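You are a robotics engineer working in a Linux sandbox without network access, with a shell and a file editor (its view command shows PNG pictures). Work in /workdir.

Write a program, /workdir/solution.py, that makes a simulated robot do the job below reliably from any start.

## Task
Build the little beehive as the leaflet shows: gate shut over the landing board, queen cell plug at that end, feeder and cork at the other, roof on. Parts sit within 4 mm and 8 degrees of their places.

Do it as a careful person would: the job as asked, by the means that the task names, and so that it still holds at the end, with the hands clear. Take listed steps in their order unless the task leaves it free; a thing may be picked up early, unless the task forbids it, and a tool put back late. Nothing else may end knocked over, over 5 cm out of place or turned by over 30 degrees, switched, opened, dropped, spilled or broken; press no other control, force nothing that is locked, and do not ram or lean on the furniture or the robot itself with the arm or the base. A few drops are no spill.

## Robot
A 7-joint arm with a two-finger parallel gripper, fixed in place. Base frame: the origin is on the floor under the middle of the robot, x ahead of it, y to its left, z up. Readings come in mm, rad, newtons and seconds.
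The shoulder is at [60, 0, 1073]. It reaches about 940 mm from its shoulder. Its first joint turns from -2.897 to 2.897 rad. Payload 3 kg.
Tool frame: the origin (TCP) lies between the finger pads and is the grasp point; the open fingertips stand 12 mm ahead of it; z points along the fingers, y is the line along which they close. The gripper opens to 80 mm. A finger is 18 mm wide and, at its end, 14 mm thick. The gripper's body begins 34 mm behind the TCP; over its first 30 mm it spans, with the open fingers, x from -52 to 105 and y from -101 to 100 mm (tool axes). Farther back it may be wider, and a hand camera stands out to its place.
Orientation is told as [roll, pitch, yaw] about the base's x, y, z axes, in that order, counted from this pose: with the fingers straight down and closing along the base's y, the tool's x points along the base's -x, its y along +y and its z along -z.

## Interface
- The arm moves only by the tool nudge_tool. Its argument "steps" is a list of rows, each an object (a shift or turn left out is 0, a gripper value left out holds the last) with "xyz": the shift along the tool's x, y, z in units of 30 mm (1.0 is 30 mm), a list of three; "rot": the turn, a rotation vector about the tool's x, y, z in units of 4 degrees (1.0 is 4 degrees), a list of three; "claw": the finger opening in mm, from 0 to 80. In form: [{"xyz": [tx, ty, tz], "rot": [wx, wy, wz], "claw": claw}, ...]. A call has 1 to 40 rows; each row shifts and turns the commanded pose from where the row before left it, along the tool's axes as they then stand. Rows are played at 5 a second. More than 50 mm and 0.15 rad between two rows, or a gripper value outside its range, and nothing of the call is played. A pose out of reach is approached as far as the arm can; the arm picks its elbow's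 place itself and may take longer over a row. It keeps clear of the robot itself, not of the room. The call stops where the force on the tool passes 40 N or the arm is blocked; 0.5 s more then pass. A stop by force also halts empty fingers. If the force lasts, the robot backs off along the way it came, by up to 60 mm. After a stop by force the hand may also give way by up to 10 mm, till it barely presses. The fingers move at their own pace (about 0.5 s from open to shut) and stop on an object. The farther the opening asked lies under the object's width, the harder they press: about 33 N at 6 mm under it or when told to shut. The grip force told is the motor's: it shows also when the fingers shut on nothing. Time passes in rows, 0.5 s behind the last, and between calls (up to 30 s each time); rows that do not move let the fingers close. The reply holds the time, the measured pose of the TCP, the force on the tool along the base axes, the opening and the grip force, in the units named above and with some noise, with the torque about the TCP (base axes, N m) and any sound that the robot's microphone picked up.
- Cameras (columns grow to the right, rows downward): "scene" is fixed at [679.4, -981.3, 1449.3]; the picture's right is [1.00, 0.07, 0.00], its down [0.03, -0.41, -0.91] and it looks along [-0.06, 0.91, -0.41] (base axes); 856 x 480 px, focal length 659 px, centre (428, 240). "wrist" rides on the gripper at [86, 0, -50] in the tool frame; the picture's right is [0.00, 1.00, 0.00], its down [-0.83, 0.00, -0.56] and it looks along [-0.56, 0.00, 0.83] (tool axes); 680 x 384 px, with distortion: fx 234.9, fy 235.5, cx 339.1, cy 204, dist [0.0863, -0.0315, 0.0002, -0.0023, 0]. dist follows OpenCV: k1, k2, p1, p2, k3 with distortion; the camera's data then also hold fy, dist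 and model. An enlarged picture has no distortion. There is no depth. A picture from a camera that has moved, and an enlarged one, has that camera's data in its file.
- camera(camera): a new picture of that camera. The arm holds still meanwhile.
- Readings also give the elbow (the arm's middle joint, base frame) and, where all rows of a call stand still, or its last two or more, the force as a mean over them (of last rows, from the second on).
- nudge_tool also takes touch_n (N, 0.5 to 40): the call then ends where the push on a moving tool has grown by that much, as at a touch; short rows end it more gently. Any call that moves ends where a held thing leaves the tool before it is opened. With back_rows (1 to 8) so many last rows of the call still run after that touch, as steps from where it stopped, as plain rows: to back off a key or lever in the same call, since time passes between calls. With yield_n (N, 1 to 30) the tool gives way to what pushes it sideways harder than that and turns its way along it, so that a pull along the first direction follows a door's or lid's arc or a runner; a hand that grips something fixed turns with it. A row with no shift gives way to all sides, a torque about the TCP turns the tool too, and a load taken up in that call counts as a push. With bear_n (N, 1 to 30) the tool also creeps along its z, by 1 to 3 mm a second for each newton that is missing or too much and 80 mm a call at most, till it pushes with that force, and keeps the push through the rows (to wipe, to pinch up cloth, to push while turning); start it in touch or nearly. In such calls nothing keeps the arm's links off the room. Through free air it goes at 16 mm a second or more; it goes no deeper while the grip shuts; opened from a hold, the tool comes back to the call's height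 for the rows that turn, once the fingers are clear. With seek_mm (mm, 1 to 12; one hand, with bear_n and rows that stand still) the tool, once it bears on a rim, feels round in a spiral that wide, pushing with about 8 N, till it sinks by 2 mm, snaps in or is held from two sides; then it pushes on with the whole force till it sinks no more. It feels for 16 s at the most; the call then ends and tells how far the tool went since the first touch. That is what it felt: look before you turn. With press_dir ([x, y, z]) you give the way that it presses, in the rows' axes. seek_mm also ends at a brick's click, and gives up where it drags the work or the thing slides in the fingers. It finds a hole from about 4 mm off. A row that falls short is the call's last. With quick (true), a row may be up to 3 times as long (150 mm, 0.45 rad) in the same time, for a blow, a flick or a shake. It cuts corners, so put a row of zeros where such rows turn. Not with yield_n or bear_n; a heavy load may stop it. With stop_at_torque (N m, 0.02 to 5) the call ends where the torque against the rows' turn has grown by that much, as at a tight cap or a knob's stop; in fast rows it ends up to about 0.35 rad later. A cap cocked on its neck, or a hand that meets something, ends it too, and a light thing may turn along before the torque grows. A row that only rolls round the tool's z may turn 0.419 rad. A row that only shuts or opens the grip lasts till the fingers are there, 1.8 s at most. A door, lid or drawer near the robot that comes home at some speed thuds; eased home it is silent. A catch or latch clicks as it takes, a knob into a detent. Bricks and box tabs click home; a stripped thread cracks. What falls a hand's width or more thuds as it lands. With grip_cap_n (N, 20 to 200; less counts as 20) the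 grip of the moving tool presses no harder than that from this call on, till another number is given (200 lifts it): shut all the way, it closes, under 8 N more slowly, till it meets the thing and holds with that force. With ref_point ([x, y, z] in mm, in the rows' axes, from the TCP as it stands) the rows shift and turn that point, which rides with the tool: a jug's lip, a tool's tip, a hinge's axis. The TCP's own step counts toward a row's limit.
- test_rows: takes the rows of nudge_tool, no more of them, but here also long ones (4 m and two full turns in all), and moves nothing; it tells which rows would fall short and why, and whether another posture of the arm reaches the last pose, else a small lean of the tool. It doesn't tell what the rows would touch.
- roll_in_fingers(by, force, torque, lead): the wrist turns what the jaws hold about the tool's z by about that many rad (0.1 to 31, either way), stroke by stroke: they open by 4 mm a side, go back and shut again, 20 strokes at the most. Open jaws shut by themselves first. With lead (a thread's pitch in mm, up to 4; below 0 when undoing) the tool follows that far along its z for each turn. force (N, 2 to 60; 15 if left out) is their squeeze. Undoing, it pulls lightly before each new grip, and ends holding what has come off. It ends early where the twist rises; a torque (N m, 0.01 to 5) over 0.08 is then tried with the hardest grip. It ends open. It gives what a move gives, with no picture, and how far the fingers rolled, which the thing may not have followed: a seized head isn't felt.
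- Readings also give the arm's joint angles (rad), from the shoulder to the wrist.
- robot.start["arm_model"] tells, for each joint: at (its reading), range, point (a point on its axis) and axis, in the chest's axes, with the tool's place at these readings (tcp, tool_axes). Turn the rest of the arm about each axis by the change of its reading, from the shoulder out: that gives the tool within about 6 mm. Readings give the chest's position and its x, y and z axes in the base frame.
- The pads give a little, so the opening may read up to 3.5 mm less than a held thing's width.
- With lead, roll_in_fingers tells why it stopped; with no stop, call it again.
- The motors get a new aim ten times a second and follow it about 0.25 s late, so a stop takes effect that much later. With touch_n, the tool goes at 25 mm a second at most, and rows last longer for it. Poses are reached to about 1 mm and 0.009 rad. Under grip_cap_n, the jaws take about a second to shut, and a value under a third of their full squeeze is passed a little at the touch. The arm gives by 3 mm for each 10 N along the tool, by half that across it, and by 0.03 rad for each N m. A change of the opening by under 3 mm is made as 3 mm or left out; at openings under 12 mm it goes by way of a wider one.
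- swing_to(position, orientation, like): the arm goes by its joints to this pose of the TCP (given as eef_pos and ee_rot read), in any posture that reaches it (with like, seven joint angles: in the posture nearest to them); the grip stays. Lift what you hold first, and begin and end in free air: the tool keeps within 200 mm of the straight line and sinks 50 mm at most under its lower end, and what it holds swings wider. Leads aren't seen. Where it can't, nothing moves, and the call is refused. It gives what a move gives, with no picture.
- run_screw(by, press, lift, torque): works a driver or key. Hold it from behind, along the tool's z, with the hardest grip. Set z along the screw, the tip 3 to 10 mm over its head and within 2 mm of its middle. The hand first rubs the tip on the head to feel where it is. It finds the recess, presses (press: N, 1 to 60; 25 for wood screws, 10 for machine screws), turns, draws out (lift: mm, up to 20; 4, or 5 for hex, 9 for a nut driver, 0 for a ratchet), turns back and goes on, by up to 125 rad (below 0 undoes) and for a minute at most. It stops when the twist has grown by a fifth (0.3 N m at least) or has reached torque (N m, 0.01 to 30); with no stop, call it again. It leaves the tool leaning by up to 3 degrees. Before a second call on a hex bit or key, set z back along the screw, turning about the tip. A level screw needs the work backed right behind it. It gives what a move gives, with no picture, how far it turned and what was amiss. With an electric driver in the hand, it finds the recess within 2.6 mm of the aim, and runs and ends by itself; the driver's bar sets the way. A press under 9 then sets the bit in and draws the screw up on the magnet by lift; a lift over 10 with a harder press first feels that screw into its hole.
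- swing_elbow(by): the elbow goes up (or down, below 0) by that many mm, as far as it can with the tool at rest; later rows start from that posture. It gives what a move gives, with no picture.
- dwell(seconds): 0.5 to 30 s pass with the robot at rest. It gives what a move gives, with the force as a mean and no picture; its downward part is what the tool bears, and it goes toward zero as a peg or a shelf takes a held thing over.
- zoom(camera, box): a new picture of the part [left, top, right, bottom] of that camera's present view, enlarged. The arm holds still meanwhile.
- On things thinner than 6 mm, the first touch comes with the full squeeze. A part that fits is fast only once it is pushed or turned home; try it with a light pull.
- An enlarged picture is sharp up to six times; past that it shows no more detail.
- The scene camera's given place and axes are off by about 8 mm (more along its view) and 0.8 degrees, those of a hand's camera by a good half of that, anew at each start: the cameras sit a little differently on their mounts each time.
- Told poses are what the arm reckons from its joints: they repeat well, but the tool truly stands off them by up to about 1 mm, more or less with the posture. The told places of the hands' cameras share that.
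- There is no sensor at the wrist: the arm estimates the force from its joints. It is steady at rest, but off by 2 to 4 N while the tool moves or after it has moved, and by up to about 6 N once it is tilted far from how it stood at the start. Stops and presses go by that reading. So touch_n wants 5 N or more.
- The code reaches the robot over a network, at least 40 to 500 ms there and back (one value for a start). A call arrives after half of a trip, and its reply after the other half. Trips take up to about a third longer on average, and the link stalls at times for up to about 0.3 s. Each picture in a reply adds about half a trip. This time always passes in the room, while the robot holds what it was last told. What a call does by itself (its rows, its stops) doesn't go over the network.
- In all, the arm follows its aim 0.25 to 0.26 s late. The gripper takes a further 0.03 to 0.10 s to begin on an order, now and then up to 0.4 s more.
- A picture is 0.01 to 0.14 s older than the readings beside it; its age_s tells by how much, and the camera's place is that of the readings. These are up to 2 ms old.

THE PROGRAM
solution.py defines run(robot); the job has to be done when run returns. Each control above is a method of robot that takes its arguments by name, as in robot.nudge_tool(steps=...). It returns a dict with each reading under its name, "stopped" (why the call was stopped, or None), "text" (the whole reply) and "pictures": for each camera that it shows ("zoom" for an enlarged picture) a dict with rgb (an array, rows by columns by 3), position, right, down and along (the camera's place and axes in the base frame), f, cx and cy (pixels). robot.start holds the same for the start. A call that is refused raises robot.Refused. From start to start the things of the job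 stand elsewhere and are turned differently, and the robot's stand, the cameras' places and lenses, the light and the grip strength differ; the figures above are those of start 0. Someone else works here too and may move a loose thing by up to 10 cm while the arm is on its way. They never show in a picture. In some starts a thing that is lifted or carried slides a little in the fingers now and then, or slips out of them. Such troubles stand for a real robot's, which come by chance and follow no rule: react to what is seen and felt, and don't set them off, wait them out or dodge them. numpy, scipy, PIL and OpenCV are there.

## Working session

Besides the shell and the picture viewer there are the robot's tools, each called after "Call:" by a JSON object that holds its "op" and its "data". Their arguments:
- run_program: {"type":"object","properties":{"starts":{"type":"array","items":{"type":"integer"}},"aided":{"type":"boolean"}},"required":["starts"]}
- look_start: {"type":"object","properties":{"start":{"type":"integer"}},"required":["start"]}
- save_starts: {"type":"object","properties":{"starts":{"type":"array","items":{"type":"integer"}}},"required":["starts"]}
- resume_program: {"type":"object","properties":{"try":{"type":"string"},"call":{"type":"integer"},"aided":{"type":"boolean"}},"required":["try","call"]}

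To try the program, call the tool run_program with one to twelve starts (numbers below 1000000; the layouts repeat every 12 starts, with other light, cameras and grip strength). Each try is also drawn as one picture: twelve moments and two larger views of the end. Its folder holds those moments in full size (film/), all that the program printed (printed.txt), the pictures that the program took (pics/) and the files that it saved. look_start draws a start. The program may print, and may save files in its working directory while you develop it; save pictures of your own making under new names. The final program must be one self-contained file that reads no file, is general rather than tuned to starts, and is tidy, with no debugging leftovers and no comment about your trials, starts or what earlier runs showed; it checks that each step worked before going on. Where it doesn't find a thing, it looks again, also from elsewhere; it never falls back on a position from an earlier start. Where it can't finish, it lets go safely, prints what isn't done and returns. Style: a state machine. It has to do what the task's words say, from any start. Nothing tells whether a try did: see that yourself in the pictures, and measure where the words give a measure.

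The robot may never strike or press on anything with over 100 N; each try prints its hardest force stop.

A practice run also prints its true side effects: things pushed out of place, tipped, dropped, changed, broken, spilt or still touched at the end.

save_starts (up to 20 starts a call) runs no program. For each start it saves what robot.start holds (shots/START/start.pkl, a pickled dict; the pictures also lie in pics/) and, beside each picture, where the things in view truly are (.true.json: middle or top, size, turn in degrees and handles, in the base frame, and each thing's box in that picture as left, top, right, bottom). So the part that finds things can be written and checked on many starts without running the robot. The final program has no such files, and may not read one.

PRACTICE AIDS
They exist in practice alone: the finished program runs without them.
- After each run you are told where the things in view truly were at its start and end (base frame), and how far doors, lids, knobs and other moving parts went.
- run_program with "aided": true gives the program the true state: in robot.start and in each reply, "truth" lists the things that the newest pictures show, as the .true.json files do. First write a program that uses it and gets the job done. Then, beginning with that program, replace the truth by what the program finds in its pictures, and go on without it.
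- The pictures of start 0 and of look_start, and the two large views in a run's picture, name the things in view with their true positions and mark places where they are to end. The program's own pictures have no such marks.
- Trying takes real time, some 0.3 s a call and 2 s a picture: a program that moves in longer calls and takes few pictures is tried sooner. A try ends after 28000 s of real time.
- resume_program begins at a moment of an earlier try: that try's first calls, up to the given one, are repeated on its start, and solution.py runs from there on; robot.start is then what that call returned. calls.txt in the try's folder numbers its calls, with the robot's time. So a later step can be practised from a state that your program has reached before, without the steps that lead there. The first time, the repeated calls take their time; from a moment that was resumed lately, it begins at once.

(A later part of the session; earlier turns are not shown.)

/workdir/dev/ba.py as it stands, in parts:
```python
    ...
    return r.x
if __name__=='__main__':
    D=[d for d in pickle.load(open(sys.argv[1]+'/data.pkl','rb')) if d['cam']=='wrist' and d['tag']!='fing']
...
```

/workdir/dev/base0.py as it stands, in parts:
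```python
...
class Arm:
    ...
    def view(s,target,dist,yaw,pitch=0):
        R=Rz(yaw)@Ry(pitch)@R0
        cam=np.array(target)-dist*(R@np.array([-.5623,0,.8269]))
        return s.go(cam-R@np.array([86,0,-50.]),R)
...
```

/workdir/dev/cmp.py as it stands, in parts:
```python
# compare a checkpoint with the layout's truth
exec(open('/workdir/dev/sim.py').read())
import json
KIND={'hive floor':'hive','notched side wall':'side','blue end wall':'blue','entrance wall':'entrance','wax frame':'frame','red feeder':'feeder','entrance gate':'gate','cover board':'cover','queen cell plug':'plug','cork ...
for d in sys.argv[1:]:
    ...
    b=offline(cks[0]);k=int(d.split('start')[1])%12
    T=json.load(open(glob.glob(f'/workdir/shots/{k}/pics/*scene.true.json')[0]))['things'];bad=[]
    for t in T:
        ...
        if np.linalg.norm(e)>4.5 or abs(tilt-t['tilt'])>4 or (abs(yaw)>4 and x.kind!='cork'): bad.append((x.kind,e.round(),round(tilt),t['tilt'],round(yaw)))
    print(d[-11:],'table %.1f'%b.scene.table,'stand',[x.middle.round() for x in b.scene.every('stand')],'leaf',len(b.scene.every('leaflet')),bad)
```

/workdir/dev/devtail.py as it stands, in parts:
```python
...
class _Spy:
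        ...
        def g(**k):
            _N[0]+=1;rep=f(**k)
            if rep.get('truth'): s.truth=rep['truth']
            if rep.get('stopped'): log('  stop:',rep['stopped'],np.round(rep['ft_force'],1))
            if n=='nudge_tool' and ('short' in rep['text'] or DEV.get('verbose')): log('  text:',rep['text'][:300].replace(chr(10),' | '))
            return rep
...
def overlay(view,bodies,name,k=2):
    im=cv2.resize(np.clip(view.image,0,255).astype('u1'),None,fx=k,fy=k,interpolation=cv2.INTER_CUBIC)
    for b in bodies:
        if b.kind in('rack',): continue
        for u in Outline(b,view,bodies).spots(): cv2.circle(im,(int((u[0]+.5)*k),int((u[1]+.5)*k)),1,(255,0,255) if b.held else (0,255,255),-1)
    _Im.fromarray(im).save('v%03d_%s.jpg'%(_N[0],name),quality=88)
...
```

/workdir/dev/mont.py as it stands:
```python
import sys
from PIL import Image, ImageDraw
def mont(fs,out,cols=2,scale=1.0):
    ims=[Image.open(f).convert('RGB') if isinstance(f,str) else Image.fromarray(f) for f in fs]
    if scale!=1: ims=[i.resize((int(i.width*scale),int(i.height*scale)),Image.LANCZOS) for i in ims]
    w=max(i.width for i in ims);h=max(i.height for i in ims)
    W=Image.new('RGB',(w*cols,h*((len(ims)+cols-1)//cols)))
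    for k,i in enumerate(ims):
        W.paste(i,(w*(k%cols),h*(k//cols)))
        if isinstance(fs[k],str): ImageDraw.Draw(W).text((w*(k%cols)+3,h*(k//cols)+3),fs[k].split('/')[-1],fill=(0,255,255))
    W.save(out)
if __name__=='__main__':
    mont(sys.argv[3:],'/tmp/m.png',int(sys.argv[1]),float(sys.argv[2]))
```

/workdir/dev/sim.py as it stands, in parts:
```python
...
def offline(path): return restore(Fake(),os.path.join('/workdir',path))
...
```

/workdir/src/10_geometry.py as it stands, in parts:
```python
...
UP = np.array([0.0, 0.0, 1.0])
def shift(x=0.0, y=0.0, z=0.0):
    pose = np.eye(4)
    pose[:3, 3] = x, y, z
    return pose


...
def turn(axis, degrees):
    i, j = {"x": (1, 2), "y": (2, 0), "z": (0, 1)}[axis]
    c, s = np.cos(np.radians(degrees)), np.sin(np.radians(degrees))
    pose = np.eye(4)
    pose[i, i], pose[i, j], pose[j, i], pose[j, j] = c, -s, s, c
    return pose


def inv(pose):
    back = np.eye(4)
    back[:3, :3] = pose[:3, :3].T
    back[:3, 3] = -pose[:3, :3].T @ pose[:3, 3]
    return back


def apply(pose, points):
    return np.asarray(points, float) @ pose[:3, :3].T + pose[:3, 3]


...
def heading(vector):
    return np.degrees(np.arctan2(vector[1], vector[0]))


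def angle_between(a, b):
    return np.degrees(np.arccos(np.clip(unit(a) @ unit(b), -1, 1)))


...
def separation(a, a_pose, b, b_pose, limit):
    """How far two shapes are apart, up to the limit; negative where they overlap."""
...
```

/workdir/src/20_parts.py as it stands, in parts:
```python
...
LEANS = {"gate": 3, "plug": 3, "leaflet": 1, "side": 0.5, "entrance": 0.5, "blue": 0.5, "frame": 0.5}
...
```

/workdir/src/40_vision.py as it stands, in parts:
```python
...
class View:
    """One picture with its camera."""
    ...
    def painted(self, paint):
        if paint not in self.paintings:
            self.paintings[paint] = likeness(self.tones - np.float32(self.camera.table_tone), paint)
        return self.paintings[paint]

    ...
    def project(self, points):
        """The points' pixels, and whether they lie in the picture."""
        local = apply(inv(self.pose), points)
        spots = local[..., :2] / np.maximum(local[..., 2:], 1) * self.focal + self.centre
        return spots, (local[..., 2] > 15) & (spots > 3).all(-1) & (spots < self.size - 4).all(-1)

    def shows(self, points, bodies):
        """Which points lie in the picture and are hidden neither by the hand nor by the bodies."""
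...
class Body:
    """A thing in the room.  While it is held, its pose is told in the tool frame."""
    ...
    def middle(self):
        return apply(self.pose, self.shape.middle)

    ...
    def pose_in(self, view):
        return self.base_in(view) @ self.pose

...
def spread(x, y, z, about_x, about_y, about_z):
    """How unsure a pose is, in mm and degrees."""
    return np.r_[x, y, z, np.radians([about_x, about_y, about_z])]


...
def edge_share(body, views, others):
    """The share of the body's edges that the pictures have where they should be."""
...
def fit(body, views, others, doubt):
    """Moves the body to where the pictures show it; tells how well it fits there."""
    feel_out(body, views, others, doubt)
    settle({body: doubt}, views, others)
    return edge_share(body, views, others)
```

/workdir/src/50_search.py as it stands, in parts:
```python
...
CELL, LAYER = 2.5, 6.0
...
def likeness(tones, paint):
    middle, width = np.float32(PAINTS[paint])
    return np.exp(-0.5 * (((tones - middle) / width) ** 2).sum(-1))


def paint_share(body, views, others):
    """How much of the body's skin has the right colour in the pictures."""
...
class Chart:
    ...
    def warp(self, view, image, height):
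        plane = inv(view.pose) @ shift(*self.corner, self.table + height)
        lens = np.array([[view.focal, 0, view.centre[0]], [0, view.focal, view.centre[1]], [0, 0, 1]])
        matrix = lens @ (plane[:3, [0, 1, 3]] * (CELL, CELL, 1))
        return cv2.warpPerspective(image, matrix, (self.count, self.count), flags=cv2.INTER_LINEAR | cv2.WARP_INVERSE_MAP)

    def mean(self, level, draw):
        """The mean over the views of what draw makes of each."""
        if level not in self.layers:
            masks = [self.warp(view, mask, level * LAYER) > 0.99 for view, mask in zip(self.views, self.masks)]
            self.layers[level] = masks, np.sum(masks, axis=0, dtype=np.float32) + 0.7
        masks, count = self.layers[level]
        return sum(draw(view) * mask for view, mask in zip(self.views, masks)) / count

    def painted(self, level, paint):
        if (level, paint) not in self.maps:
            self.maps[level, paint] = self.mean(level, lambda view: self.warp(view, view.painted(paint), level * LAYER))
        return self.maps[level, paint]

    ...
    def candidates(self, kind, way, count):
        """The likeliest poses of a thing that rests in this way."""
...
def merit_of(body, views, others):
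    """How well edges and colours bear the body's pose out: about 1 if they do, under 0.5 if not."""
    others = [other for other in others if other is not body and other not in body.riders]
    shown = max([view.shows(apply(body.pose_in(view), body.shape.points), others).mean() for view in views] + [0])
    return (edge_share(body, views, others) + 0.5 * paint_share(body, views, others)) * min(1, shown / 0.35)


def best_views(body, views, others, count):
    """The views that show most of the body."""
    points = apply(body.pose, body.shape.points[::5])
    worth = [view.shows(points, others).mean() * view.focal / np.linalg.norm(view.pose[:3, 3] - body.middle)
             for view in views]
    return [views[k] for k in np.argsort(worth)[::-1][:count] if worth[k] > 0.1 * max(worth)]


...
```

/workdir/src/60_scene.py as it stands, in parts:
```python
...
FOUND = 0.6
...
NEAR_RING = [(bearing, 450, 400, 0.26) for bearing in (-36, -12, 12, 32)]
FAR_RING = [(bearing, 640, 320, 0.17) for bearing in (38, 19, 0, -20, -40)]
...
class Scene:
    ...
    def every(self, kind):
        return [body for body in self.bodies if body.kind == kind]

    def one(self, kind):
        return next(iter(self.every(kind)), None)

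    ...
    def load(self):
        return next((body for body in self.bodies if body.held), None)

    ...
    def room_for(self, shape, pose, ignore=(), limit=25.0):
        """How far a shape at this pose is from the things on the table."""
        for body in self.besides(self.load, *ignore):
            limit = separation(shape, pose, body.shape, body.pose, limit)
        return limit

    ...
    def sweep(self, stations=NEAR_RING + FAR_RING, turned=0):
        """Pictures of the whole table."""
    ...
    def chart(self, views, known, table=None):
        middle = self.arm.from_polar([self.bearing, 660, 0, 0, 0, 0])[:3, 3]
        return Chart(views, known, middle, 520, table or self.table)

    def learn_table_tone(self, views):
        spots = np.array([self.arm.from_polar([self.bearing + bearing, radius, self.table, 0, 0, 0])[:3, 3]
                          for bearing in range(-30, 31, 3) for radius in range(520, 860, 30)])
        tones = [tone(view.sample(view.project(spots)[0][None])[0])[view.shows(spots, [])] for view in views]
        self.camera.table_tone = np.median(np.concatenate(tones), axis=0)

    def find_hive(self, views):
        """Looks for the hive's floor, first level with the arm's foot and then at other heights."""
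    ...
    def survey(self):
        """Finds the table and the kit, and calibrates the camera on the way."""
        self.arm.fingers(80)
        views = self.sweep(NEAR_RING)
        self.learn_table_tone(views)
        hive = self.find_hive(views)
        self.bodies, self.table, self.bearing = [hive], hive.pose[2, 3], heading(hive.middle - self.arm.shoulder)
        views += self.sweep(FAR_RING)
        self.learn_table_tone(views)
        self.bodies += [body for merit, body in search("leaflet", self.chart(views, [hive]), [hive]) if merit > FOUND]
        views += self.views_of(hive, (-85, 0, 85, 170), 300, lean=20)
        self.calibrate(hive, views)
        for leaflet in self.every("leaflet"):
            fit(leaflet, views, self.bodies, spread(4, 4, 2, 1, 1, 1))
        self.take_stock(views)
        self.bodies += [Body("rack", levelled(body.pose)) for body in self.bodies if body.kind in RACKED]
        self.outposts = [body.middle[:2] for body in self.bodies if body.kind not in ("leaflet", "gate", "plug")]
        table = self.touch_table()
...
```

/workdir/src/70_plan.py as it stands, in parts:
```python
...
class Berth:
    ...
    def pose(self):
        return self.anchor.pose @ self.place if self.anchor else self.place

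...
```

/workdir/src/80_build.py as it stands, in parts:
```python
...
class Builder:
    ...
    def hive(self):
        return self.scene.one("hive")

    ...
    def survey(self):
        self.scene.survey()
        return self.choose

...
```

View /tmp/m.png

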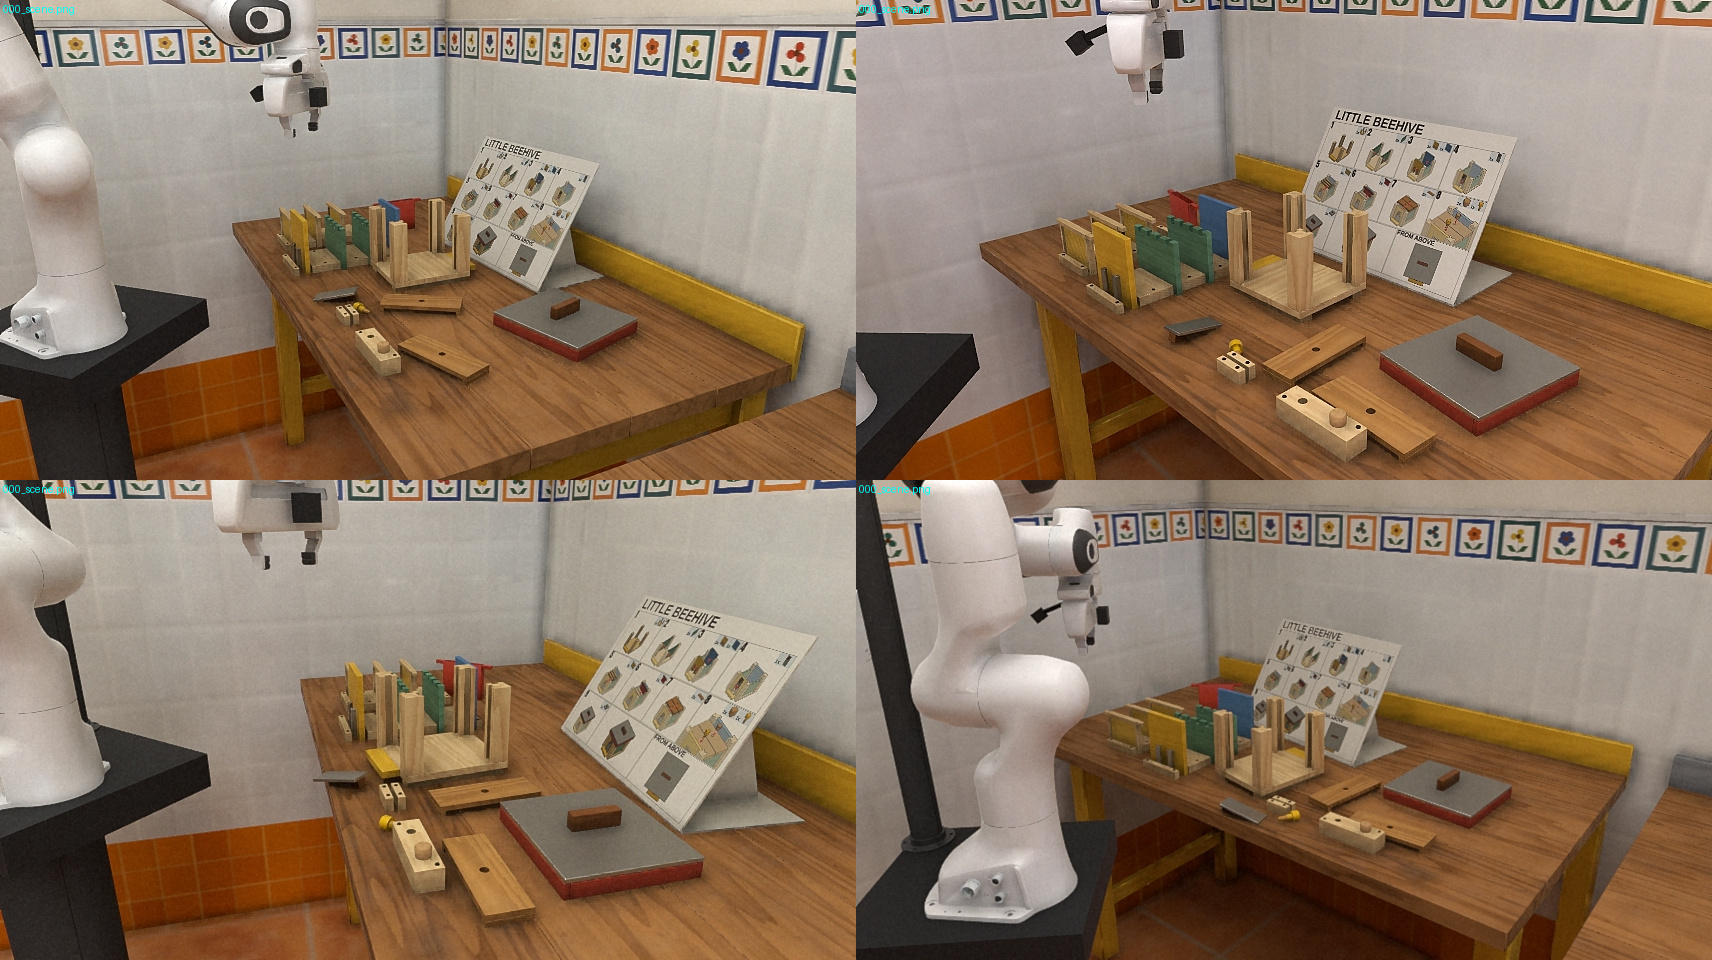

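```bash
cd /workdir; cat runs/019_start44/pics/003_zoom.json; echo; head -40 runs/019_start44/calls.txt | cut -c1-100 | tr '\n' ';' | cut -c1-900; echo; cat runs/019_start44/printed.txt | head; ls runs/019_start42; python3 -c "
from PIL import Image; print(Image.open('runs/019_start44/pics/003_zoom.png').size)"
```

```text
{"position": [432.8, -67.0, 1209.8], "right": [0.1754, 0.9845, -0.0004], "down": [0.9295, -0.1655, 0.3298], "along": [0.3246, -0.0583, -0.9441], "f": 280.8, "cx": 335.0, "cy": 226.3, "age_s": 0.037}
1 0.9 s nudge_tool;2 3.6 s nudge_tool;3 3.9 s zoom;4 5.7 s nudge_tool;5 5.9 s zoom;6 7.7 s nudge_tool;7 7.9 s zoom;8 9.7 s nudge_tool;9 9.9 s zoom;10 14.2 s nudge_tool;11 14.4 s zoom;12 16.7 s nudge_tool;13 16.9 s zoom;14 19.1 s nudge_tool;15 19.4 s zoom;16 21.6 s nudge_tool;17 21.8 s zoom;18 24.2 s nudge_tool;19 24.4 s zoom;20 32.4 s nudge_tool;21 32.6 s zoom;22 36.0 s nudge_tool;23 36.2 s zoom;24 39.6 s nudge_tool;25 39.8 s zoom;26 43.3 s nudge_tool;27 43.5 s zoom;28 74.9 s nudge_tool;

Not done: first side wall, second side wall, entrance wall, blue wall, gate, first frame, second frame, third frame, feeder, first cover, second cover, queen cell plug, cork, roof - there is no grip on the first side wall
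calls.txt
ck102.pkl
ck124.pkl
ck28.pkl
ck52.pkl
ck80.pkl
film
film.png
log.txt
pics
printed.txt
solution.py
v032_sight_side.jpg
v039_line_side.jpg
v041_line_side.jpg
v043_line_side.jpg
v052_check0_side.jpg
v052_check1_side.jpg
v056_sight_side.jpg
v063_line_side.jpg
v065_line_side.jpg
v067_line_side.jpg
v069_line_side.jpg
v071_line_side.jpg
v080_check0_side.jpg
v080_check1_side.jpg
v084_sight_entrance.jpg
v091_line_entrance.jpg
v093_line_entrance.jpg
v102_check0_entrance.jpg
v102_check1_entrance.jpg
v106_sight_blue.jpg
v113_line_blue.jpg
v115_line_blue.jpg
v124_check0_blue.jpg
v124_check1_blue.jpg
v129_sight_gate.jpg
(680, 385)
```

```bash
cd /workdir; grep -n "stop:" runs/019_start42/log.txt | cut -c1-220 | head -20; grep -n -i "force\|stop" runs/019_start42/calls.txt | cut -c1-200 | head
```

```text
16:[44 265s]   stop: stopped in row 27: the force on the tool changed by as much as was asked; the commanded pose now lies on the row's line, as far along as the tool got [-1.3 -0.7  2. ]
37:[72 302s]   stop: stopped in row 28: the force on the tool passed its limit at 40 N (the readings are from after the stop); the commanded pose is now the measured one [-1.5 -0.8  0.6]
55:[94 331s]   stop: stopped in row 27: the force on the tool changed by as much as was asked; the commanded pose now lies on the row's line, as far along as the tool got [-0.3  0.4  1.8]
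73:[116 359s]   stop: stopped in row 27: the force on the tool changed by as much as was asked; the commanded pose now lies on the row's line, as far along as the tool got [-0.2 -0.7  1.2]
```

```bash
cd /workdir; sed -n 5,46p runs/019_start42/log.txt | grep -v STATE | cut -c1-220; python3 dev/mont.py 2 0.6 runs/019_start42/v063* runs/019_start42/v067* runs/019_start42/v069* runs/019_start42/v071*
```

```text
[29 241s]   route hold [  0.    0.   97.8   0.  180.    0. ] tool polar [ 57.62 607.16 837.06  -0.    -0.    77.39] berth hive [ 32.78 639.62 860.06   0.    -0.    17.83]
[32 244s]   sight side 1.18 [-0.    0.31 -0.56  0.16 -0.07  0.12]
[35 246s]   gap 10.4
[39 254s]   line 148 miss 0.61 [-0.6  -0.48 -0.52 -0.18  0.06  0.1 ] merit 0.73 grip [0.39 0.45 0.07 0.2  0.2  0.33] anchor 0.85 [ 0.09 -0.33 -0.06]
[41 256s]   line 132 miss 1.31 [ 0.38  0.91 -0.58  0.24 -0.19 -0.35] merit 0.86 grip [0.41 0.56 0.11 0.21 0.21 0.25] anchor 0.85 [-0.13  0.33  0.03]
[43 258s]   line 132 miss 0.31 [-0.09 -0.04 -0.01 -0.18  0.09  0.24] merit 0.79 grip [0.42 0.61 0.12 0.21 0.22 0.19] anchor 0.86 [ 0.06 -0.18 -0.03]
[44 265s]   stop: stopped in row 27: the force on the tool changed by as much as was asked; the commanded pose now lies on the row's line, as far along as the tool got [-1.3 -0.7  2. ]
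[44 265s]   off [ 32.76 640.   857.27   0.    -0.    18.23] [-0.08  0.07 -3.23  0.02 -0.11 -0.01] (np.float64(167.7296556609209), np.float64(137.22509471082742))
[44 265s]   down (0, 0) height 0.2 [-1.3 -0.7  2. ]
[52 271s]   measure hive 0.83 [-0.25  0.11  0.13] [1.12 1.12 1.12] [0.11 0.2  0.03] 0.3
[52 271s] CHECKPOINT 52 1 table 738.4
[53 272s]   route hold [   0.     0.    97.8 -180.     0.     0. ] tool polar [ 56.36 675.93 836.43  -0.    -0.    78.63] berth hive [ 44.64 612.09 859.89   0.     0.     6.04]
[56 274s]   sight side 1.27 [ 0.57 -0.05  0.08  0.03 -0.04 -0.19]
[59 277s]   gap 10.4
[63 285s]   line 148 miss 0.33 [-0.33  0.06  0.87  0.49  0.38 -0.02] merit 0.83 grip [-0.58  0.37 -0.5   0.45 -0.5   0.24] anchor 0.80 [0.49 0.35 0.02]
[65 287s]   line 132 miss 0.97 [ 0.    0.73  0.39  0.11 -0.07  0.22] merit 0.83 grip [-0.59  0.59 -0.51  0.36 -0.47 -0.  ] anchor 0.82 [-0.   0.1 -0. ]
[67 289s]   line 132 miss 0.74 [ 0.06 -0.34 -0.47 -0.13  0.09 -0.36] merit 0.84 grip [-0.5   0.39 -0.59  0.42 -0.53  0.25] anchor 0.81 [ 0.04  0.2  -0.04]
[69 291s]   line 132 miss 0.84 [ 0.   -0.45  0.36 -0.13  0.09 -0.35] merit 0.85 grip [-0.49  0.43 -0.59  0.42 -0.54  0.22] anchor 0.82 [ 0.15 -0.07  0.03]
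[71 294s]   line 132 miss 0.51 [ 0.12 -0.4   0.08 -0.17  0.04  0.1 ] merit 0.84 grip [-0.45  0.39 -0.63  0.4  -0.55  0.26] anchor 0.82 [-0.27 -0.06 -0.  ]
[72 302s]   stop: stopped in row 28: the force on the tool passed its limit at 40 N (the readings are from after the stop); the commanded pose is now the measured one [-1.5 -0.8  0.6]
[72 302s]   off [ 44.58 611.75 856.34   0.01   0.01   6.47] [ 0.88  0.12 -3.75  0.03 -0.03 -0.06] (np.float64(194.0092364193315), np.float64(125.46550353546101))
[72 302s]   down (0, 0) height 0.8 [-1.5 -0.8  0.6]
[80 309s]   measure hive 0.81 [ 0.65 -0.18  0.37] [1.06 1.06 1.06] [ 0.2  -0.34  0.1 ] 0.2
[80 309s] CHECKPOINT 80 2 table 738.4
```

View /tmp/m.png

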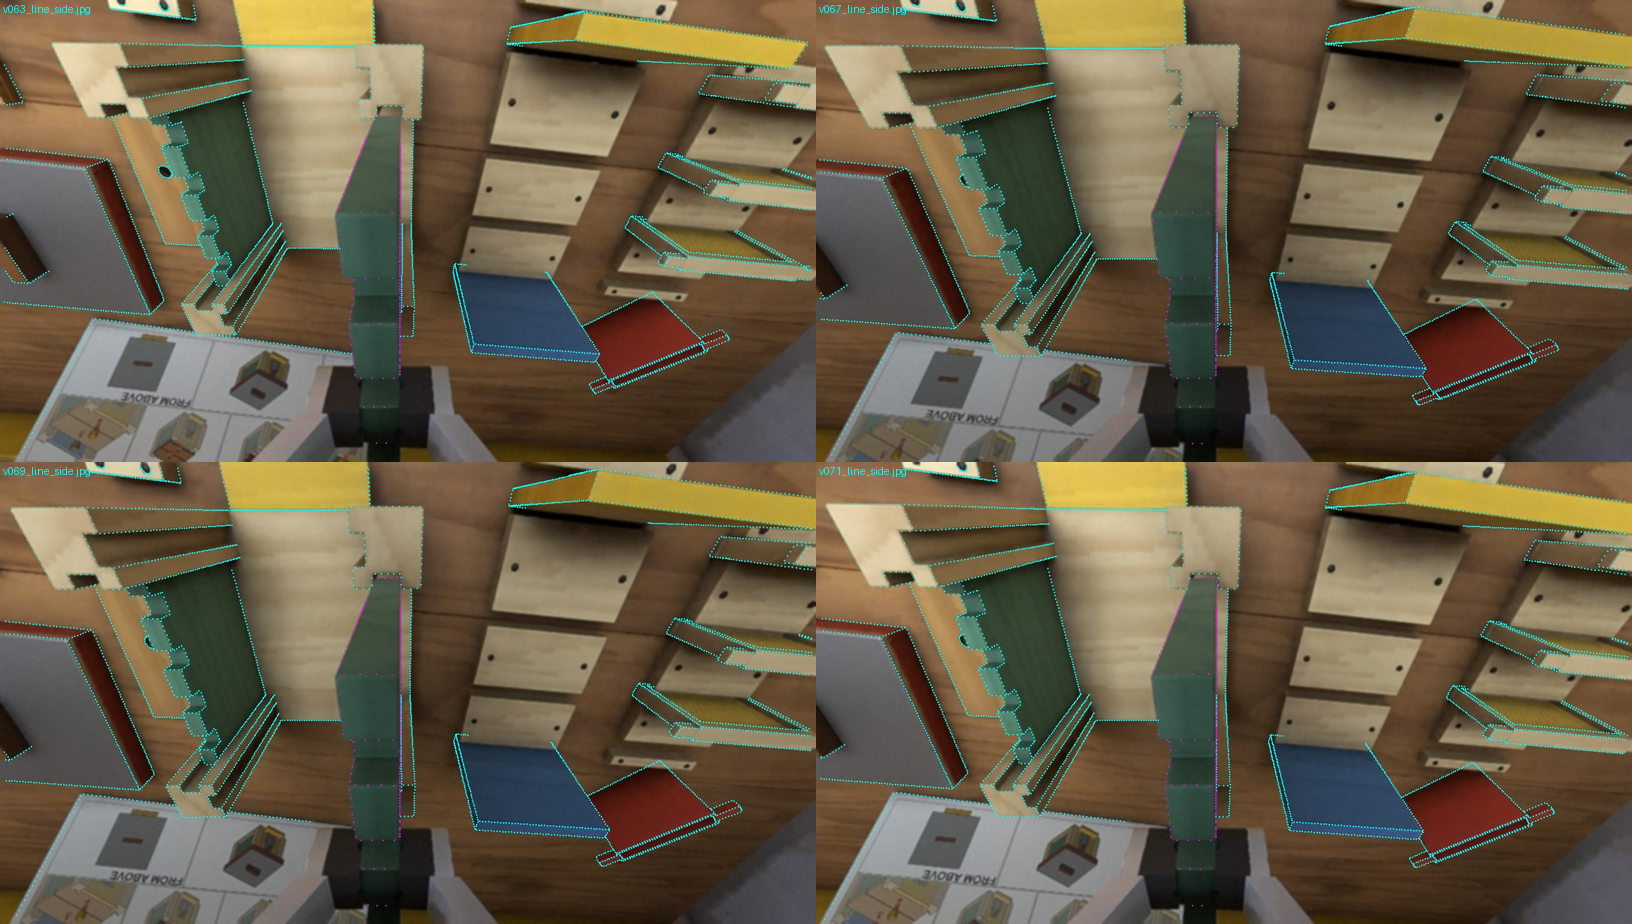

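```bash
cd /workdir; cat > dev/rec.py <<'E'
# dev: replay a run's survey from its recorded pictures:  python3 dev/rec.py runs/019_start44 ...
exec(open('/workdir/dev/sim.py').read())
import json
KIND={'hive floor':'hive','notched side wall':'side','blue end wall':'blue','entrance wall':'entrance','wax frame':'frame','red feeder':'feeder','entrance gate':'gate','cover board':'cover','queen cell plug':'plug','cork stopper':'cork','hive roof':'roof'}
def pic(path):
    d=json.load(open(path[:-4]+'.json'));d['rgb']=np.array(_Im.open(path).convert('RGB'));return d
def zooms(d): return sorted(glob.glob(os.path.join('/workdir',d,'pics/*_zoom.png')),key=lambda f:int(os.path.basename(f).split('_')[0]))
def first_ck(d):
    c=sorted(glob.glob(os.path.join('/workdir',d,'ck*.pkl')),key=lambda f:int(f.split('ck')[-1][:-4]));return c[0] if c else None
def replay(d):
    b=offline(first_ck(d) or first_ck('runs/019_start44'));sc=b.scene;sc.bodies=[];sc.outposts=[];sc.camera.error=np.eye(4);sc.table=740.
    p=pic(os.path.join('/workdir',d,'pics/000_scene.png'));eye,along=np.array(p['position']),np.array(p['along'])
    sc.bearing=heading(eye+along*(860-eye[2])/along[2]-sc.arm.shoulder)
    Z=iter(zooms(d));nxt=lambda:View(pic(next(Z)),sc.camera,80)
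    sc.arm.fingers=lambda *a,**k:None
    sc.sweep=lambda stations=NEAR_RING+FAR_RING,turned=0:[nxt() for _ in stations]
    sc.views_of=lambda body,rolls,*a,**k:[nxt() for _ in rolls]
    sc.touch_table=lambda:740.
    return b
def compare(b,d):
    k=int(d.split('start')[1])%12
    T=json.load(open(glob.glob(f'/workdir/shots/{k}/pics/*scene.true.json')[0]))['things'];bad=[]
    for t in T:
        if t['name'] not in KIND: continue
        c=[x for x in b.scene.every(KIND[t['name']])]
        if not c: bad.append((t['name'],'missing'));continue
        x=min(c,key=lambda x:np.linalg.norm(x.middle-t['centre']));e=x.middle-t['centre']
        if x.kind=='hive': e[2]-=5
        tilt=angle_between(x.pose[:3,2],UP);yaw=(heading(x.pose[:3,0])-t['yaw']+90)%180-90
        if x.kind in('gate','entrance','hive'): yaw=(heading(x.pose[:3,0])-t['yaw']+180)%360-180
        if np.linalg.norm(e)>4.5 or abs(tilt-t['tilt'])>4 or (abs(yaw)>4 and x.kind not in('cork','plug')): bad.append((x.kind,e.round(),round(tilt),t['tilt'],round(yaw)))
    h=inv(shift(*b.hive.middle[:2])@turn('z',heading(b.hive.middle-b.arm.shoulder)))
    print(d[-11:],'table %.1f'%b.scene.table,'stand',[x.middle.round() for x in b.scene.every('stand')],'leaf',[(x.middle.round(),round(heading(x.pose[:3,0]))) for x in b.scene.every('leaflet')],bad,flush=True)
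if __name__=='__main__':
    import resource
    for d in sys.argv[1:]:
        b=replay(d);t0=time.time();log=lambda *a:None
        b.scene.survey();compare(b,d);print('   %.0fs %dMB'%(time.time()-t0,resource.getrusage(0).ru_maxrss/1024))
E
python3 dev/rec.py runs/019_start44 runs/019_start45
```

```text
019_start44 table 740.0 stand [array([594., 112., 752.])] leaf [(array([737., 411., 880.]), 135)] [('plug', array([-1.,  1.,  1.]), 94, 90, -1)]
   38s 413MB
019_start45 table 740.0 stand [array([ 501., -189.,  750.])] leaf [(array([934.,  62., 878.]), -80)] [('plug', array([2., 2., 1.]), 96, 90, -1)]
   38s 417MB
```

```bash
cd /workdir; cat > /tmp/t1.py <<'E'
__name__='x'
exec(open('/workdir/dev/rec.py').read())
b=replay('runs/019_start44');sc=b.scene
views=sc.sweep(NEAR_RING);sc.learn_table_tone(views);hive=sc.find_hive(views)
sc.bodies, sc.table, sc.bearing = [hive], hive.pose[2, 3], heading(hive.middle - sc.arm.shoulder)
views+=sc.sweep(FAR_RING);sc.learn_table_tone(views)
ch=sc.chart(views,[hive])
for s,pose in ch.candidates('leaflet',0,8):
    body=Body('leaflet',pose);v=best_views(body,views,[hive],4);fit(body,v,[hive],spread(4,4,1.5,1,1,4))
    print('%.2f'%s,body.middle.round(),round(heading(pose[:3,0])),'edge %.2f paint %.2f'%(edge_share(body,v,[hive]),paint_share(body,v,[hive])),separation(body.shape,body.pose,hive.shape,hive.pose,50))
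mont([np.clip(v.image,0,255).astype('u1') for v in views],'/tmp/m.png',3,0.75)
E
python3 /tmp/t1.py
```

```text
0.98 [844. 527. 877.] -44 edge 0.83 paint 0.75 50
0.92 [738. 416. 877.] 136 edge 0.45 paint 0.48 -7.855014179315916
0.84 [731. 426. 876.] 136 edge 0.46 paint 0.48 -9.040686610185631
0.82 [769. 466. 877.] 120 edge 0.32 paint 0.49 2.3293054057018594
0.82 [810. 564. 876.] -44 edge 0.52 paint 0.66 50
0.82 [752. 400. 876.] 136 edge 0.45 paint 0.44 -9.63159460557533
0.79 [837. 536. 876.] -44 edge 0.65 paint 0.76 50
0.78 [869. 504. 878.] -44 edge 0.61 paint 0.73 50
```

View /tmp/m.png

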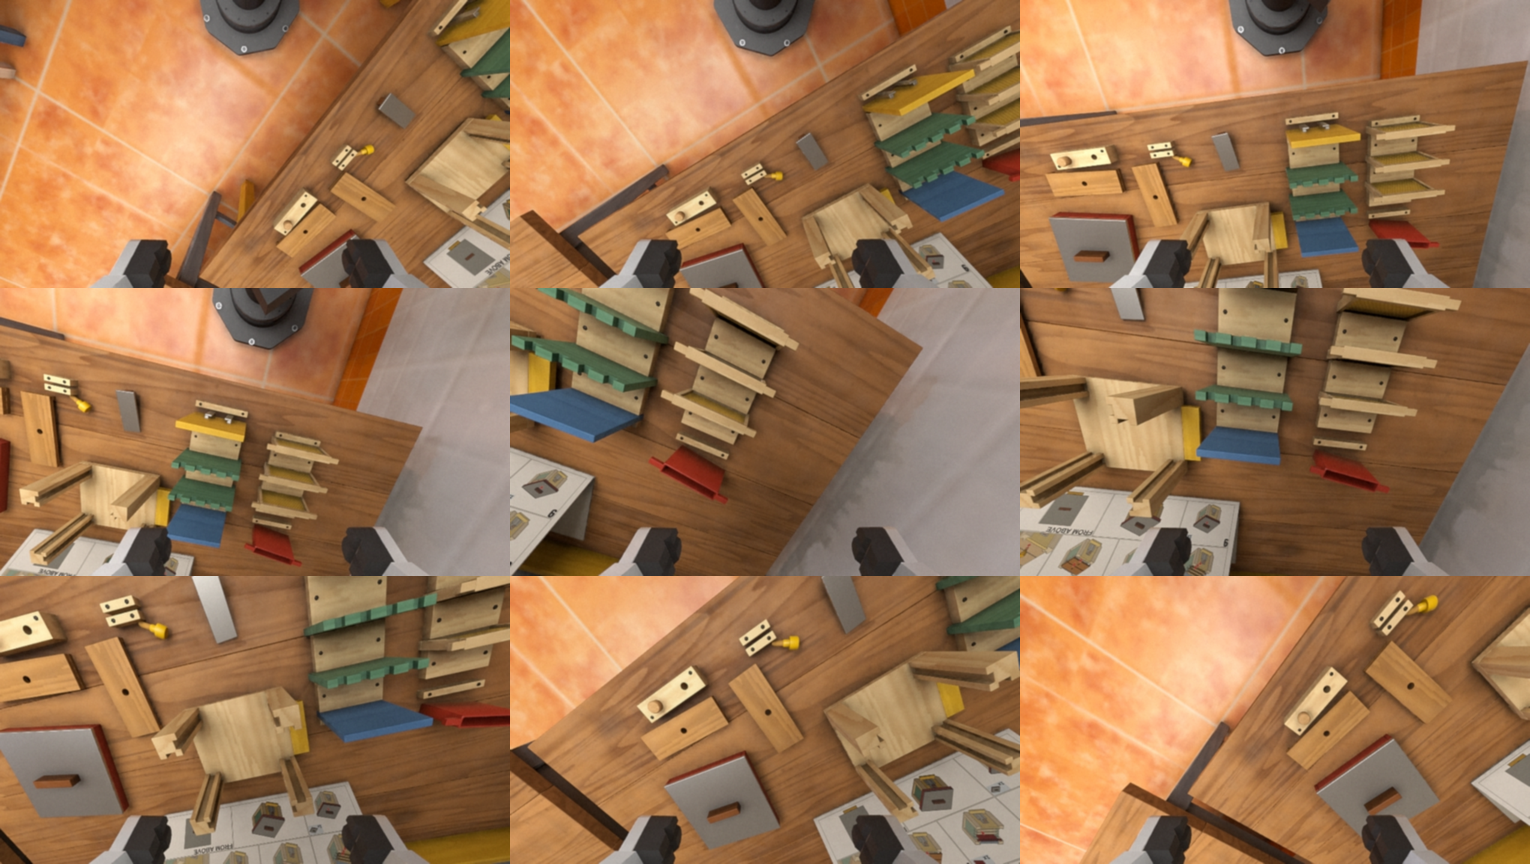

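```bash
cd /workdir; python3 - <<'E'
import re
def sub(f,a,b,n=1):
    s=open(f).read(); assert s.count(a)>=1,(f,a); open(f,'w').write(s.replace(a,b) if n==0 else s.replace(a,b,n))
sub('src/40_vision.py','''            self.paintings[paint] = likeness(self.tones - np.float32(self.camera.table_tone), paint)''',
'''            self.paintings[paint] = np.uint8(255 * likeness(self.tones - np.float32(self.camera.table_tone), paint))''')
sub('src/50_search.py','''            self.maps[level, paint] = self.mean(level, lambda view: self.warp(view, view.painted(paint), level * LAYER))''',
'''            self.maps[level, paint] = self.mean(
                level, lambda view: np.float32(self.warp(view, view.painted(paint), level * LAYER)) / 255)''')
sub('src/50_search.py','''    shown = max([view.shows(apply(body.pose_in(view), body.shape.points), others).mean() for view in views] + [0])
    return (edge_share(body, views, others) + 0.5 * paint_share(body, views, others)) * min(1, shown / 0.35)''',
'''    shown = max([view.shows(apply(body.pose_in(view), body.shape.points), others).sum() for view in views] + [0])
    enough = min(0.35 * len(body.shape.points), 120)
    return (edge_share(body, views, others) + 0.5 * paint_share(body, views, others)) * min(1, shown / enough)''')
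sub('src/60_scene.py','''        self.bodies += [body for merit, body in search("leaflet", self.chart(views, [hive]), [hive]) if merit > FOUND]''',
'''        self.bodies += [body for merit, body in search("leaflet", self.chart(views, [hive]), [hive], 3)
                        if merit > FOUND and self.room_for(body.shape, body.pose) > 10][:1]''')
E
cat > dev/ed.py <<'E'
def sub(f,a,b):
    f='/workdir/src/'+f if '/' not in f else f
    import glob; f=glob.glob(f+'*')[0]
    s=open(f).read(); assert s.count(a)==1,(f,s.count(a),a); open(f,'w').write(s.replace(a,b))
E
cat > /tmp/t1.py <<'E'
__name__='x'
exec(open('/workdir/dev/rec.py').read())
_s=search
def search(kind,chart,others,count=1):
    r=_s(kind,chart,others,count)
    if kind in('stand','cork','plug','gate','block'):
        print(kind,[(round(m,2),x.middle.round(),'e%.2f p%.2f'%(edge_share(x,best_views(x,chart.views,others,4),others),paint_share(x,best_views(x,chart.views,others,4),others))) for m,x in r])
    return r
ims=[]
for d in sys.argv[1:]:
    b=replay(d);log=lambda *a:None
    V=b.scene.survey();compare(b,d)
    blk=b.scene.one('block');g=b.scene.one('gate');m=(blk.middle+g.middle)/2
    v=max(V,key=lambda v:v.shows(np.array([m,blk.middle,g.middle]),[]).sum()*1000-np.linalg.norm(v.pose[:3,3]-m))
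    overlay(v,b.scene.bodies,'x',3);im=np.array(_Im.open('v000_x.jpg'));u=(v.project(m[None])[0][0]*3).astype(int)
    x0,y0=np.clip(u-(400,250),0,np.array(im.shape[1::-1])-(800,500));ims.append(im[y0:y0+500,x0:x0+800])
mont(ims,'/tmp/m.png',2,1)
E
python3 /tmp/t1.py runs/019_start38 runs/019_start41 runs/019_start36 runs/019_start43
```

```text
block [(0.82, array([603.,  95., 753.]), 'e0.75 p0.16')]
gate [(0.99, array([409., 208., 745.]), 'e0.78 p0.42')]
stand [(np.float64(0.73), array([486., 219., 751.]), 'e0.67 p0.16')]
cork [(np.float64(0.38), array([573., 138., 771.]), 'e0.24 p0.36')]
plug [(np.float64(0.66), array([498., 175., 750.]), 'e0.49 p0.38')]
019_start38 table 740.0 stand [array([486., 219., 754.])] leaf [(array([616., 625., 877.]), -55)] [('cork stopper', 'missing')]
block [(0.91, array([639.,  60., 753.]), 'e0.81 p0.19')]
gate [(1.01, array([588., 206., 742.]), 'e0.77 p0.48')]
stand [(0.89, array([523., 183., 749.]), 'e0.81 p0.17')]
cork [(0.46, array([668.,  19., 766.]), 'e0.29 p0.34')]
plug [(0.53, array([314., 372., 748.]), 'e0.48 p0.10')]
019_start41 table 740.0 stand [array([523., 183., 752.])] leaf [(array([664., 582., 878.]), -43)] [('queen cell plug', 'missing'), ('cork stopper', 'missing')]
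block [(0.89, array([677.,  26., 753.]), 'e0.79 p0.20')]
gate [(1.17, array([548., 171., 757.]), 'e0.79 p0.76')]
stand [(np.float64(0.44), array([361., 683., 747.]), 'e0.31 p0.27')]
cork [(0.89, array([699.,   4., 769.]), 'e0.70 p0.38')]
plug [(0.78, array([626.,  77., 749.]), 'e0.60 p0.37')]
019_start36 table 740.0 stand [] leaf [(array([774., 588., 879.]), -50)] []
block [(0.85, array([711., -12., 754.]), 'e0.79 p0.12')]
gate [(1.05, array([434., 187., 743.]), 'e0.81 p0.49')]
stand [(np.float64(0.47), array([401., 615., 746.]), 'e0.35 p0.29')]
cork [(np.float64(0.83), array([733., -33., 772.]), 'e0.71 p0.28')]
plug [(0.75, array([559.,  97., 749.]), 'e0.55 p0.40')]
019_start43 table 740.0 stand [] leaf [(array([753., 528., 878.]), -31)] []
```

View /tmp/m.png

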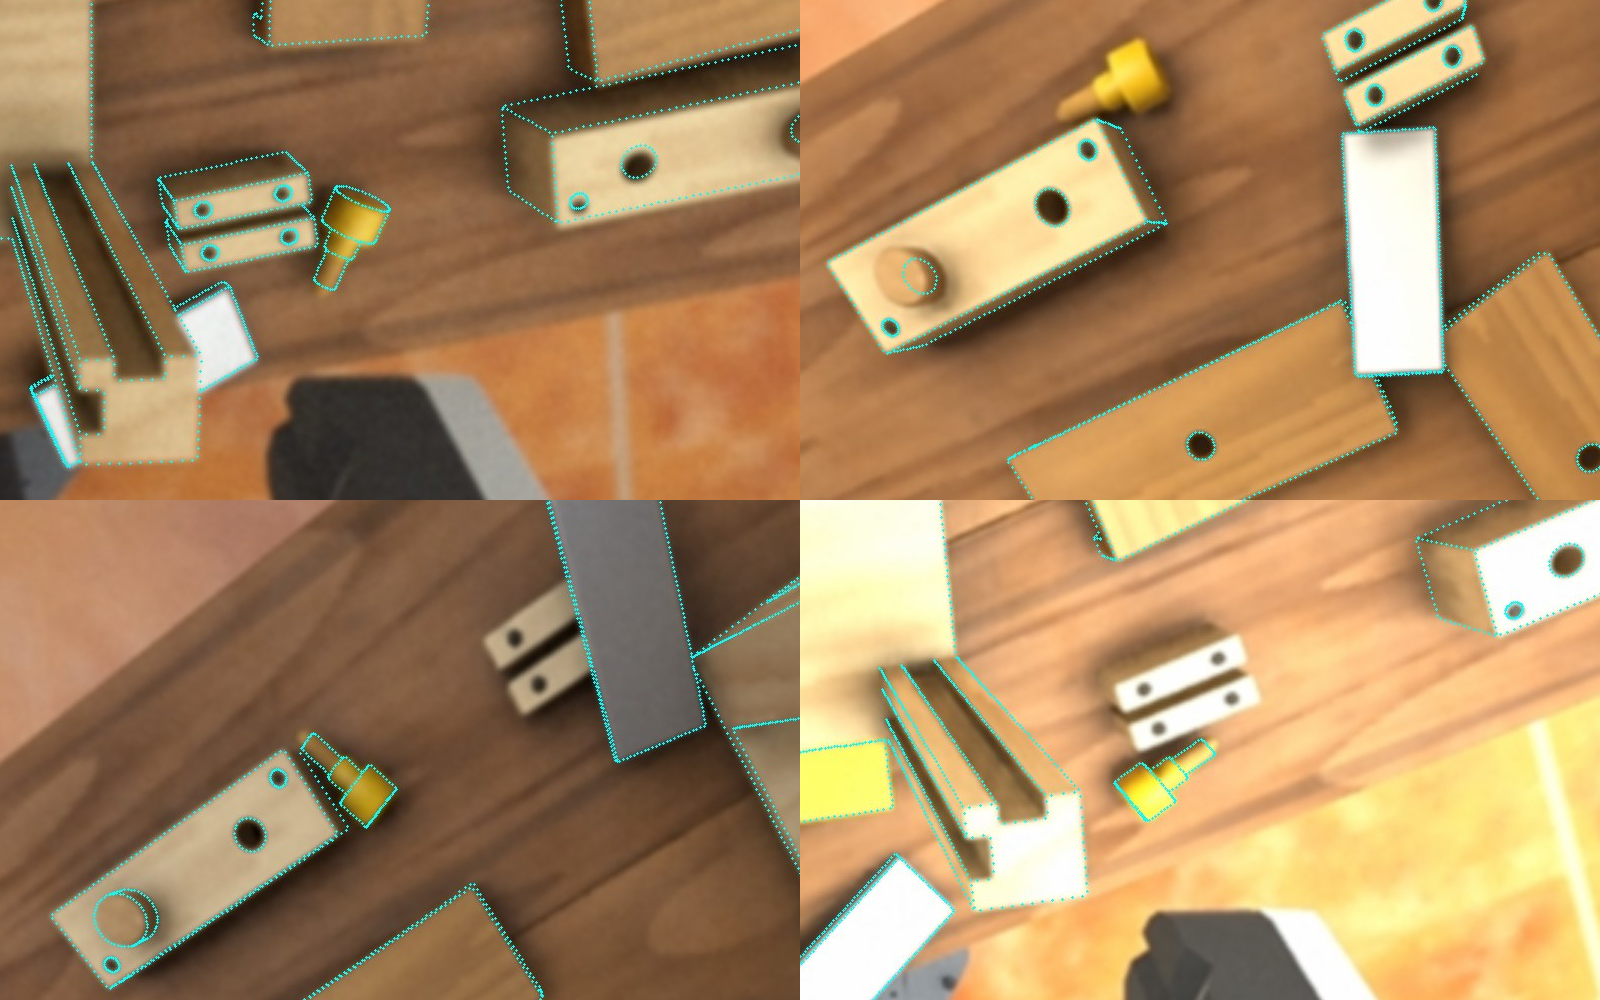

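```bash
cd /workdir; cat > /tmp/t1.py <<'E'
__name__='x'
exec(open('/workdir/dev/rec.py').read())
_s=search
def search(kind,chart,others,count=1):
    if kind in('stand','cork','plug'):
        out=[]
        for s,pose in chart.candidates(kind,0,10):
            x=Body(kind,pose);v=best_views(x,chart.views,others,4);fit(x,v,others,spread(4, 4, 1.5, *[LEANS.get(kind, 0.1)] * 2, 4))
            out.append('%.2f>%.2f(%d,%d)'%(s,merit_of(x,v,others),*x.middle[:2]))
        print(kind,*out)
    return _s(kind,chart,others,count)
for d in sys.argv[1:]:
    b=replay(d);log=lambda *a:None
    V=b.scene.survey();compare(b,d)
E
python3 /tmp/t1.py runs/019_start38 runs/019_start41 runs/019_start36 runs/019_start43 runs/019_start40
```

```text
stand 0.76>0.36(284,729) 0.75>0.77(485,218) 0.73>0.26(274,746) 0.71>0.38(294,744) 0.69>0.46(303,710) 0.65>0.38(312,727) 0.63>0.33(279,494) 0.61>0.28(269,721) 0.61>0.45(498,231) 0.60>0.33(261,480)
cork 0.63>0.43(572,137) 0.62>0.52(631,54) 0.62>0.35(576,114) 0.61>0.34(322,458) 0.61>0.38(269,697) 0.56>0.29(274,491) 0.55>0.39(485,228) 0.54>0.44(619,86) 0.54>0.32(304,467) 0.53>0.39(306,426)
plug 0.58>0.67(497,174) 0.48>0.29(306,708) 0.47>0.31(279,705) 0.45>0.53(278,409) 0.45>0.25(290,725) 0.45>0.21(306,683) 0.44>0.28(504,236) 0.44>0.28(261,723) 0.44>0.34(471,205) 0.43>0.25(277,737)
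019_start38 table 740.0 stand [array([486., 219., 754.])] leaf [(array([616., 625., 877.]), -55)] [('cork stopper', 'missing')]
stand 0.77>0.89(522,182) 0.76>0.39(320,693) 0.71>0.33(290,700) 0.69>0.29(641,86) 0.68>0.48(336,676) 0.65>0.39(325,713) 0.63>0.35(654,74) 0.60>0.32(313,677) 0.59>0.25(624,107) 0.59>0.36(341,698)
cork 0.60>0.37(610,99) 0.60>0.33(619,97) 0.58>0.46(668,18) 0.55>0.85(660,38) 0.55>0.34(646,70) 0.54>0.26(293,466) 0.50>0.37(296,667) 0.50>0.31(235,626) 0.48>0.36(622,65) 0.48>0.22(327,449)
plug 0.61>0.37(583,96) 0.60>0.36(558,80) 0.47>0.52(313,373) 0.47>0.22(314,671) 0.47>0.30(511,171) 0.46>0.23(176,595) 0.45>0.31(305,675) 0.45>0.31(347,666) 0.44>0.17(299,477) 0.44>0.27(533,200)
019_start41 table 740.0 stand [array([523., 183., 752.])] leaf [(array([664., 582., 878.]), -43)] [('queen cell plug', 'missing'), ('cork stopper', 'missing')]
stand 0.86>0.45(360,682) 0.82>0.49(369,649) 0.77>0.53(338,679) 0.74>0.51(387,656) 0.74>0.44(348,647) 0.71>0.32(365,633) 0.69>0.52(352,692) 0.68>0.50(329,640) 0.68>0.33(405,379) 0.68>0.33(385,393)
cork 0.70>0.89(698,3) 0.58>0.38(693,21) 0.54>0.29(384,380) 0.54>0.36(660,54) 0.53>0.40(642,71) 0.50>0.30(394,363) 0.48>0.41(340,334) 0.47>0.35(671,43) 0.47>0.50(287,387) 0.47>0.39(358,609)
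plug 0.70>0.78(626,77) 0.52>0.34(397,651) 0.51>0.40(636,86) 0.49>0.57(350,340) 0.49>0.32(382,634) 0.48>0.34(352,697) 0.47>0.32(382,667) 0.45>0.28(465,399) 0.45>0.40(623,97) 0.45>0.28(367,681)
019_start36 table 740.0 stand [] leaf [(array([774., 588., 879.]), -50)] []
stand 0.81>0.38(371,621) 0.81>0.50(400,614) 0.75>0.38(397,594) 0.71>0.43(398,642) 0.68>0.51(422,619) 0.68>0.55(374,641) 0.65>0.27(391,381) 0.65>0.41(373,593) 0.64>0.54(409,606) 0.63>0.31(413,373)
cork 0.59>0.34(370,392) 0.55>0.85(732,-32) 0.55>0.26(387,378) 0.54>0.32(307,554) 0.54>0.34(250,519) 0.54>0.34(367,599) 0.53>0.33(383,583) 0.51>0.30(410,349) 0.49>0.29(405,367) 0.49>0.29(325,528)
plug 0.57>0.75(559,96) 0.49>0.26(394,589) 0.49>0.21(299,575) 0.46>0.37(581,95) 0.46>0.24(248,525) 0.45>0.33(377,606) 0.45>0.22(410,576) 0.44>0.52(386,302) 0.44>0.33(421,593) 0.44>0.22(360,395)
019_start43 table 740.0 stand [] leaf [(array([753., 528., 878.]), -31)] []
stand 0.77>0.42(358,681) 0.77>0.54(371,641) 0.73>0.36(342,648) 0.69>0.44(344,668) 0.67>0.38(349,423) 0.66>0.00(661,34) 0.66>0.37(360,630) 0.65>0.49(384,654) 0.64>0.43(331,633) 0.64>0.30(673,-3)
cork 0.71>0.91(695,3) 0.53>0.38(329,639) 0.53>0.43(688,21) 0.52>0.23(641,47) 0.52>0.30(639,70) 0.49>0.35(339,616) 0.46>0.36(367,597) 0.46>0.32(667,21) 0.45>0.24(336,425) 0.45>0.33(384,381)
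plug 0.63>0.82(577,190) 0.48>0.36(382,632) 0.48>0.54(348,338) 0.46>0.35(399,645) 0.44>0.34(347,699) 0.44>0.22(373,611) 0.43>0.27(351,630) 0.43>0.31(381,663) 0.43>0.28(330,682) 0.42>0.30(566,207)
019_start40 table 740.0 stand [] leaf [(array([749., 544., 878.]), -55)] [('plug', array([-1.,  1.,  1.]), 94, 90, 1)]
```

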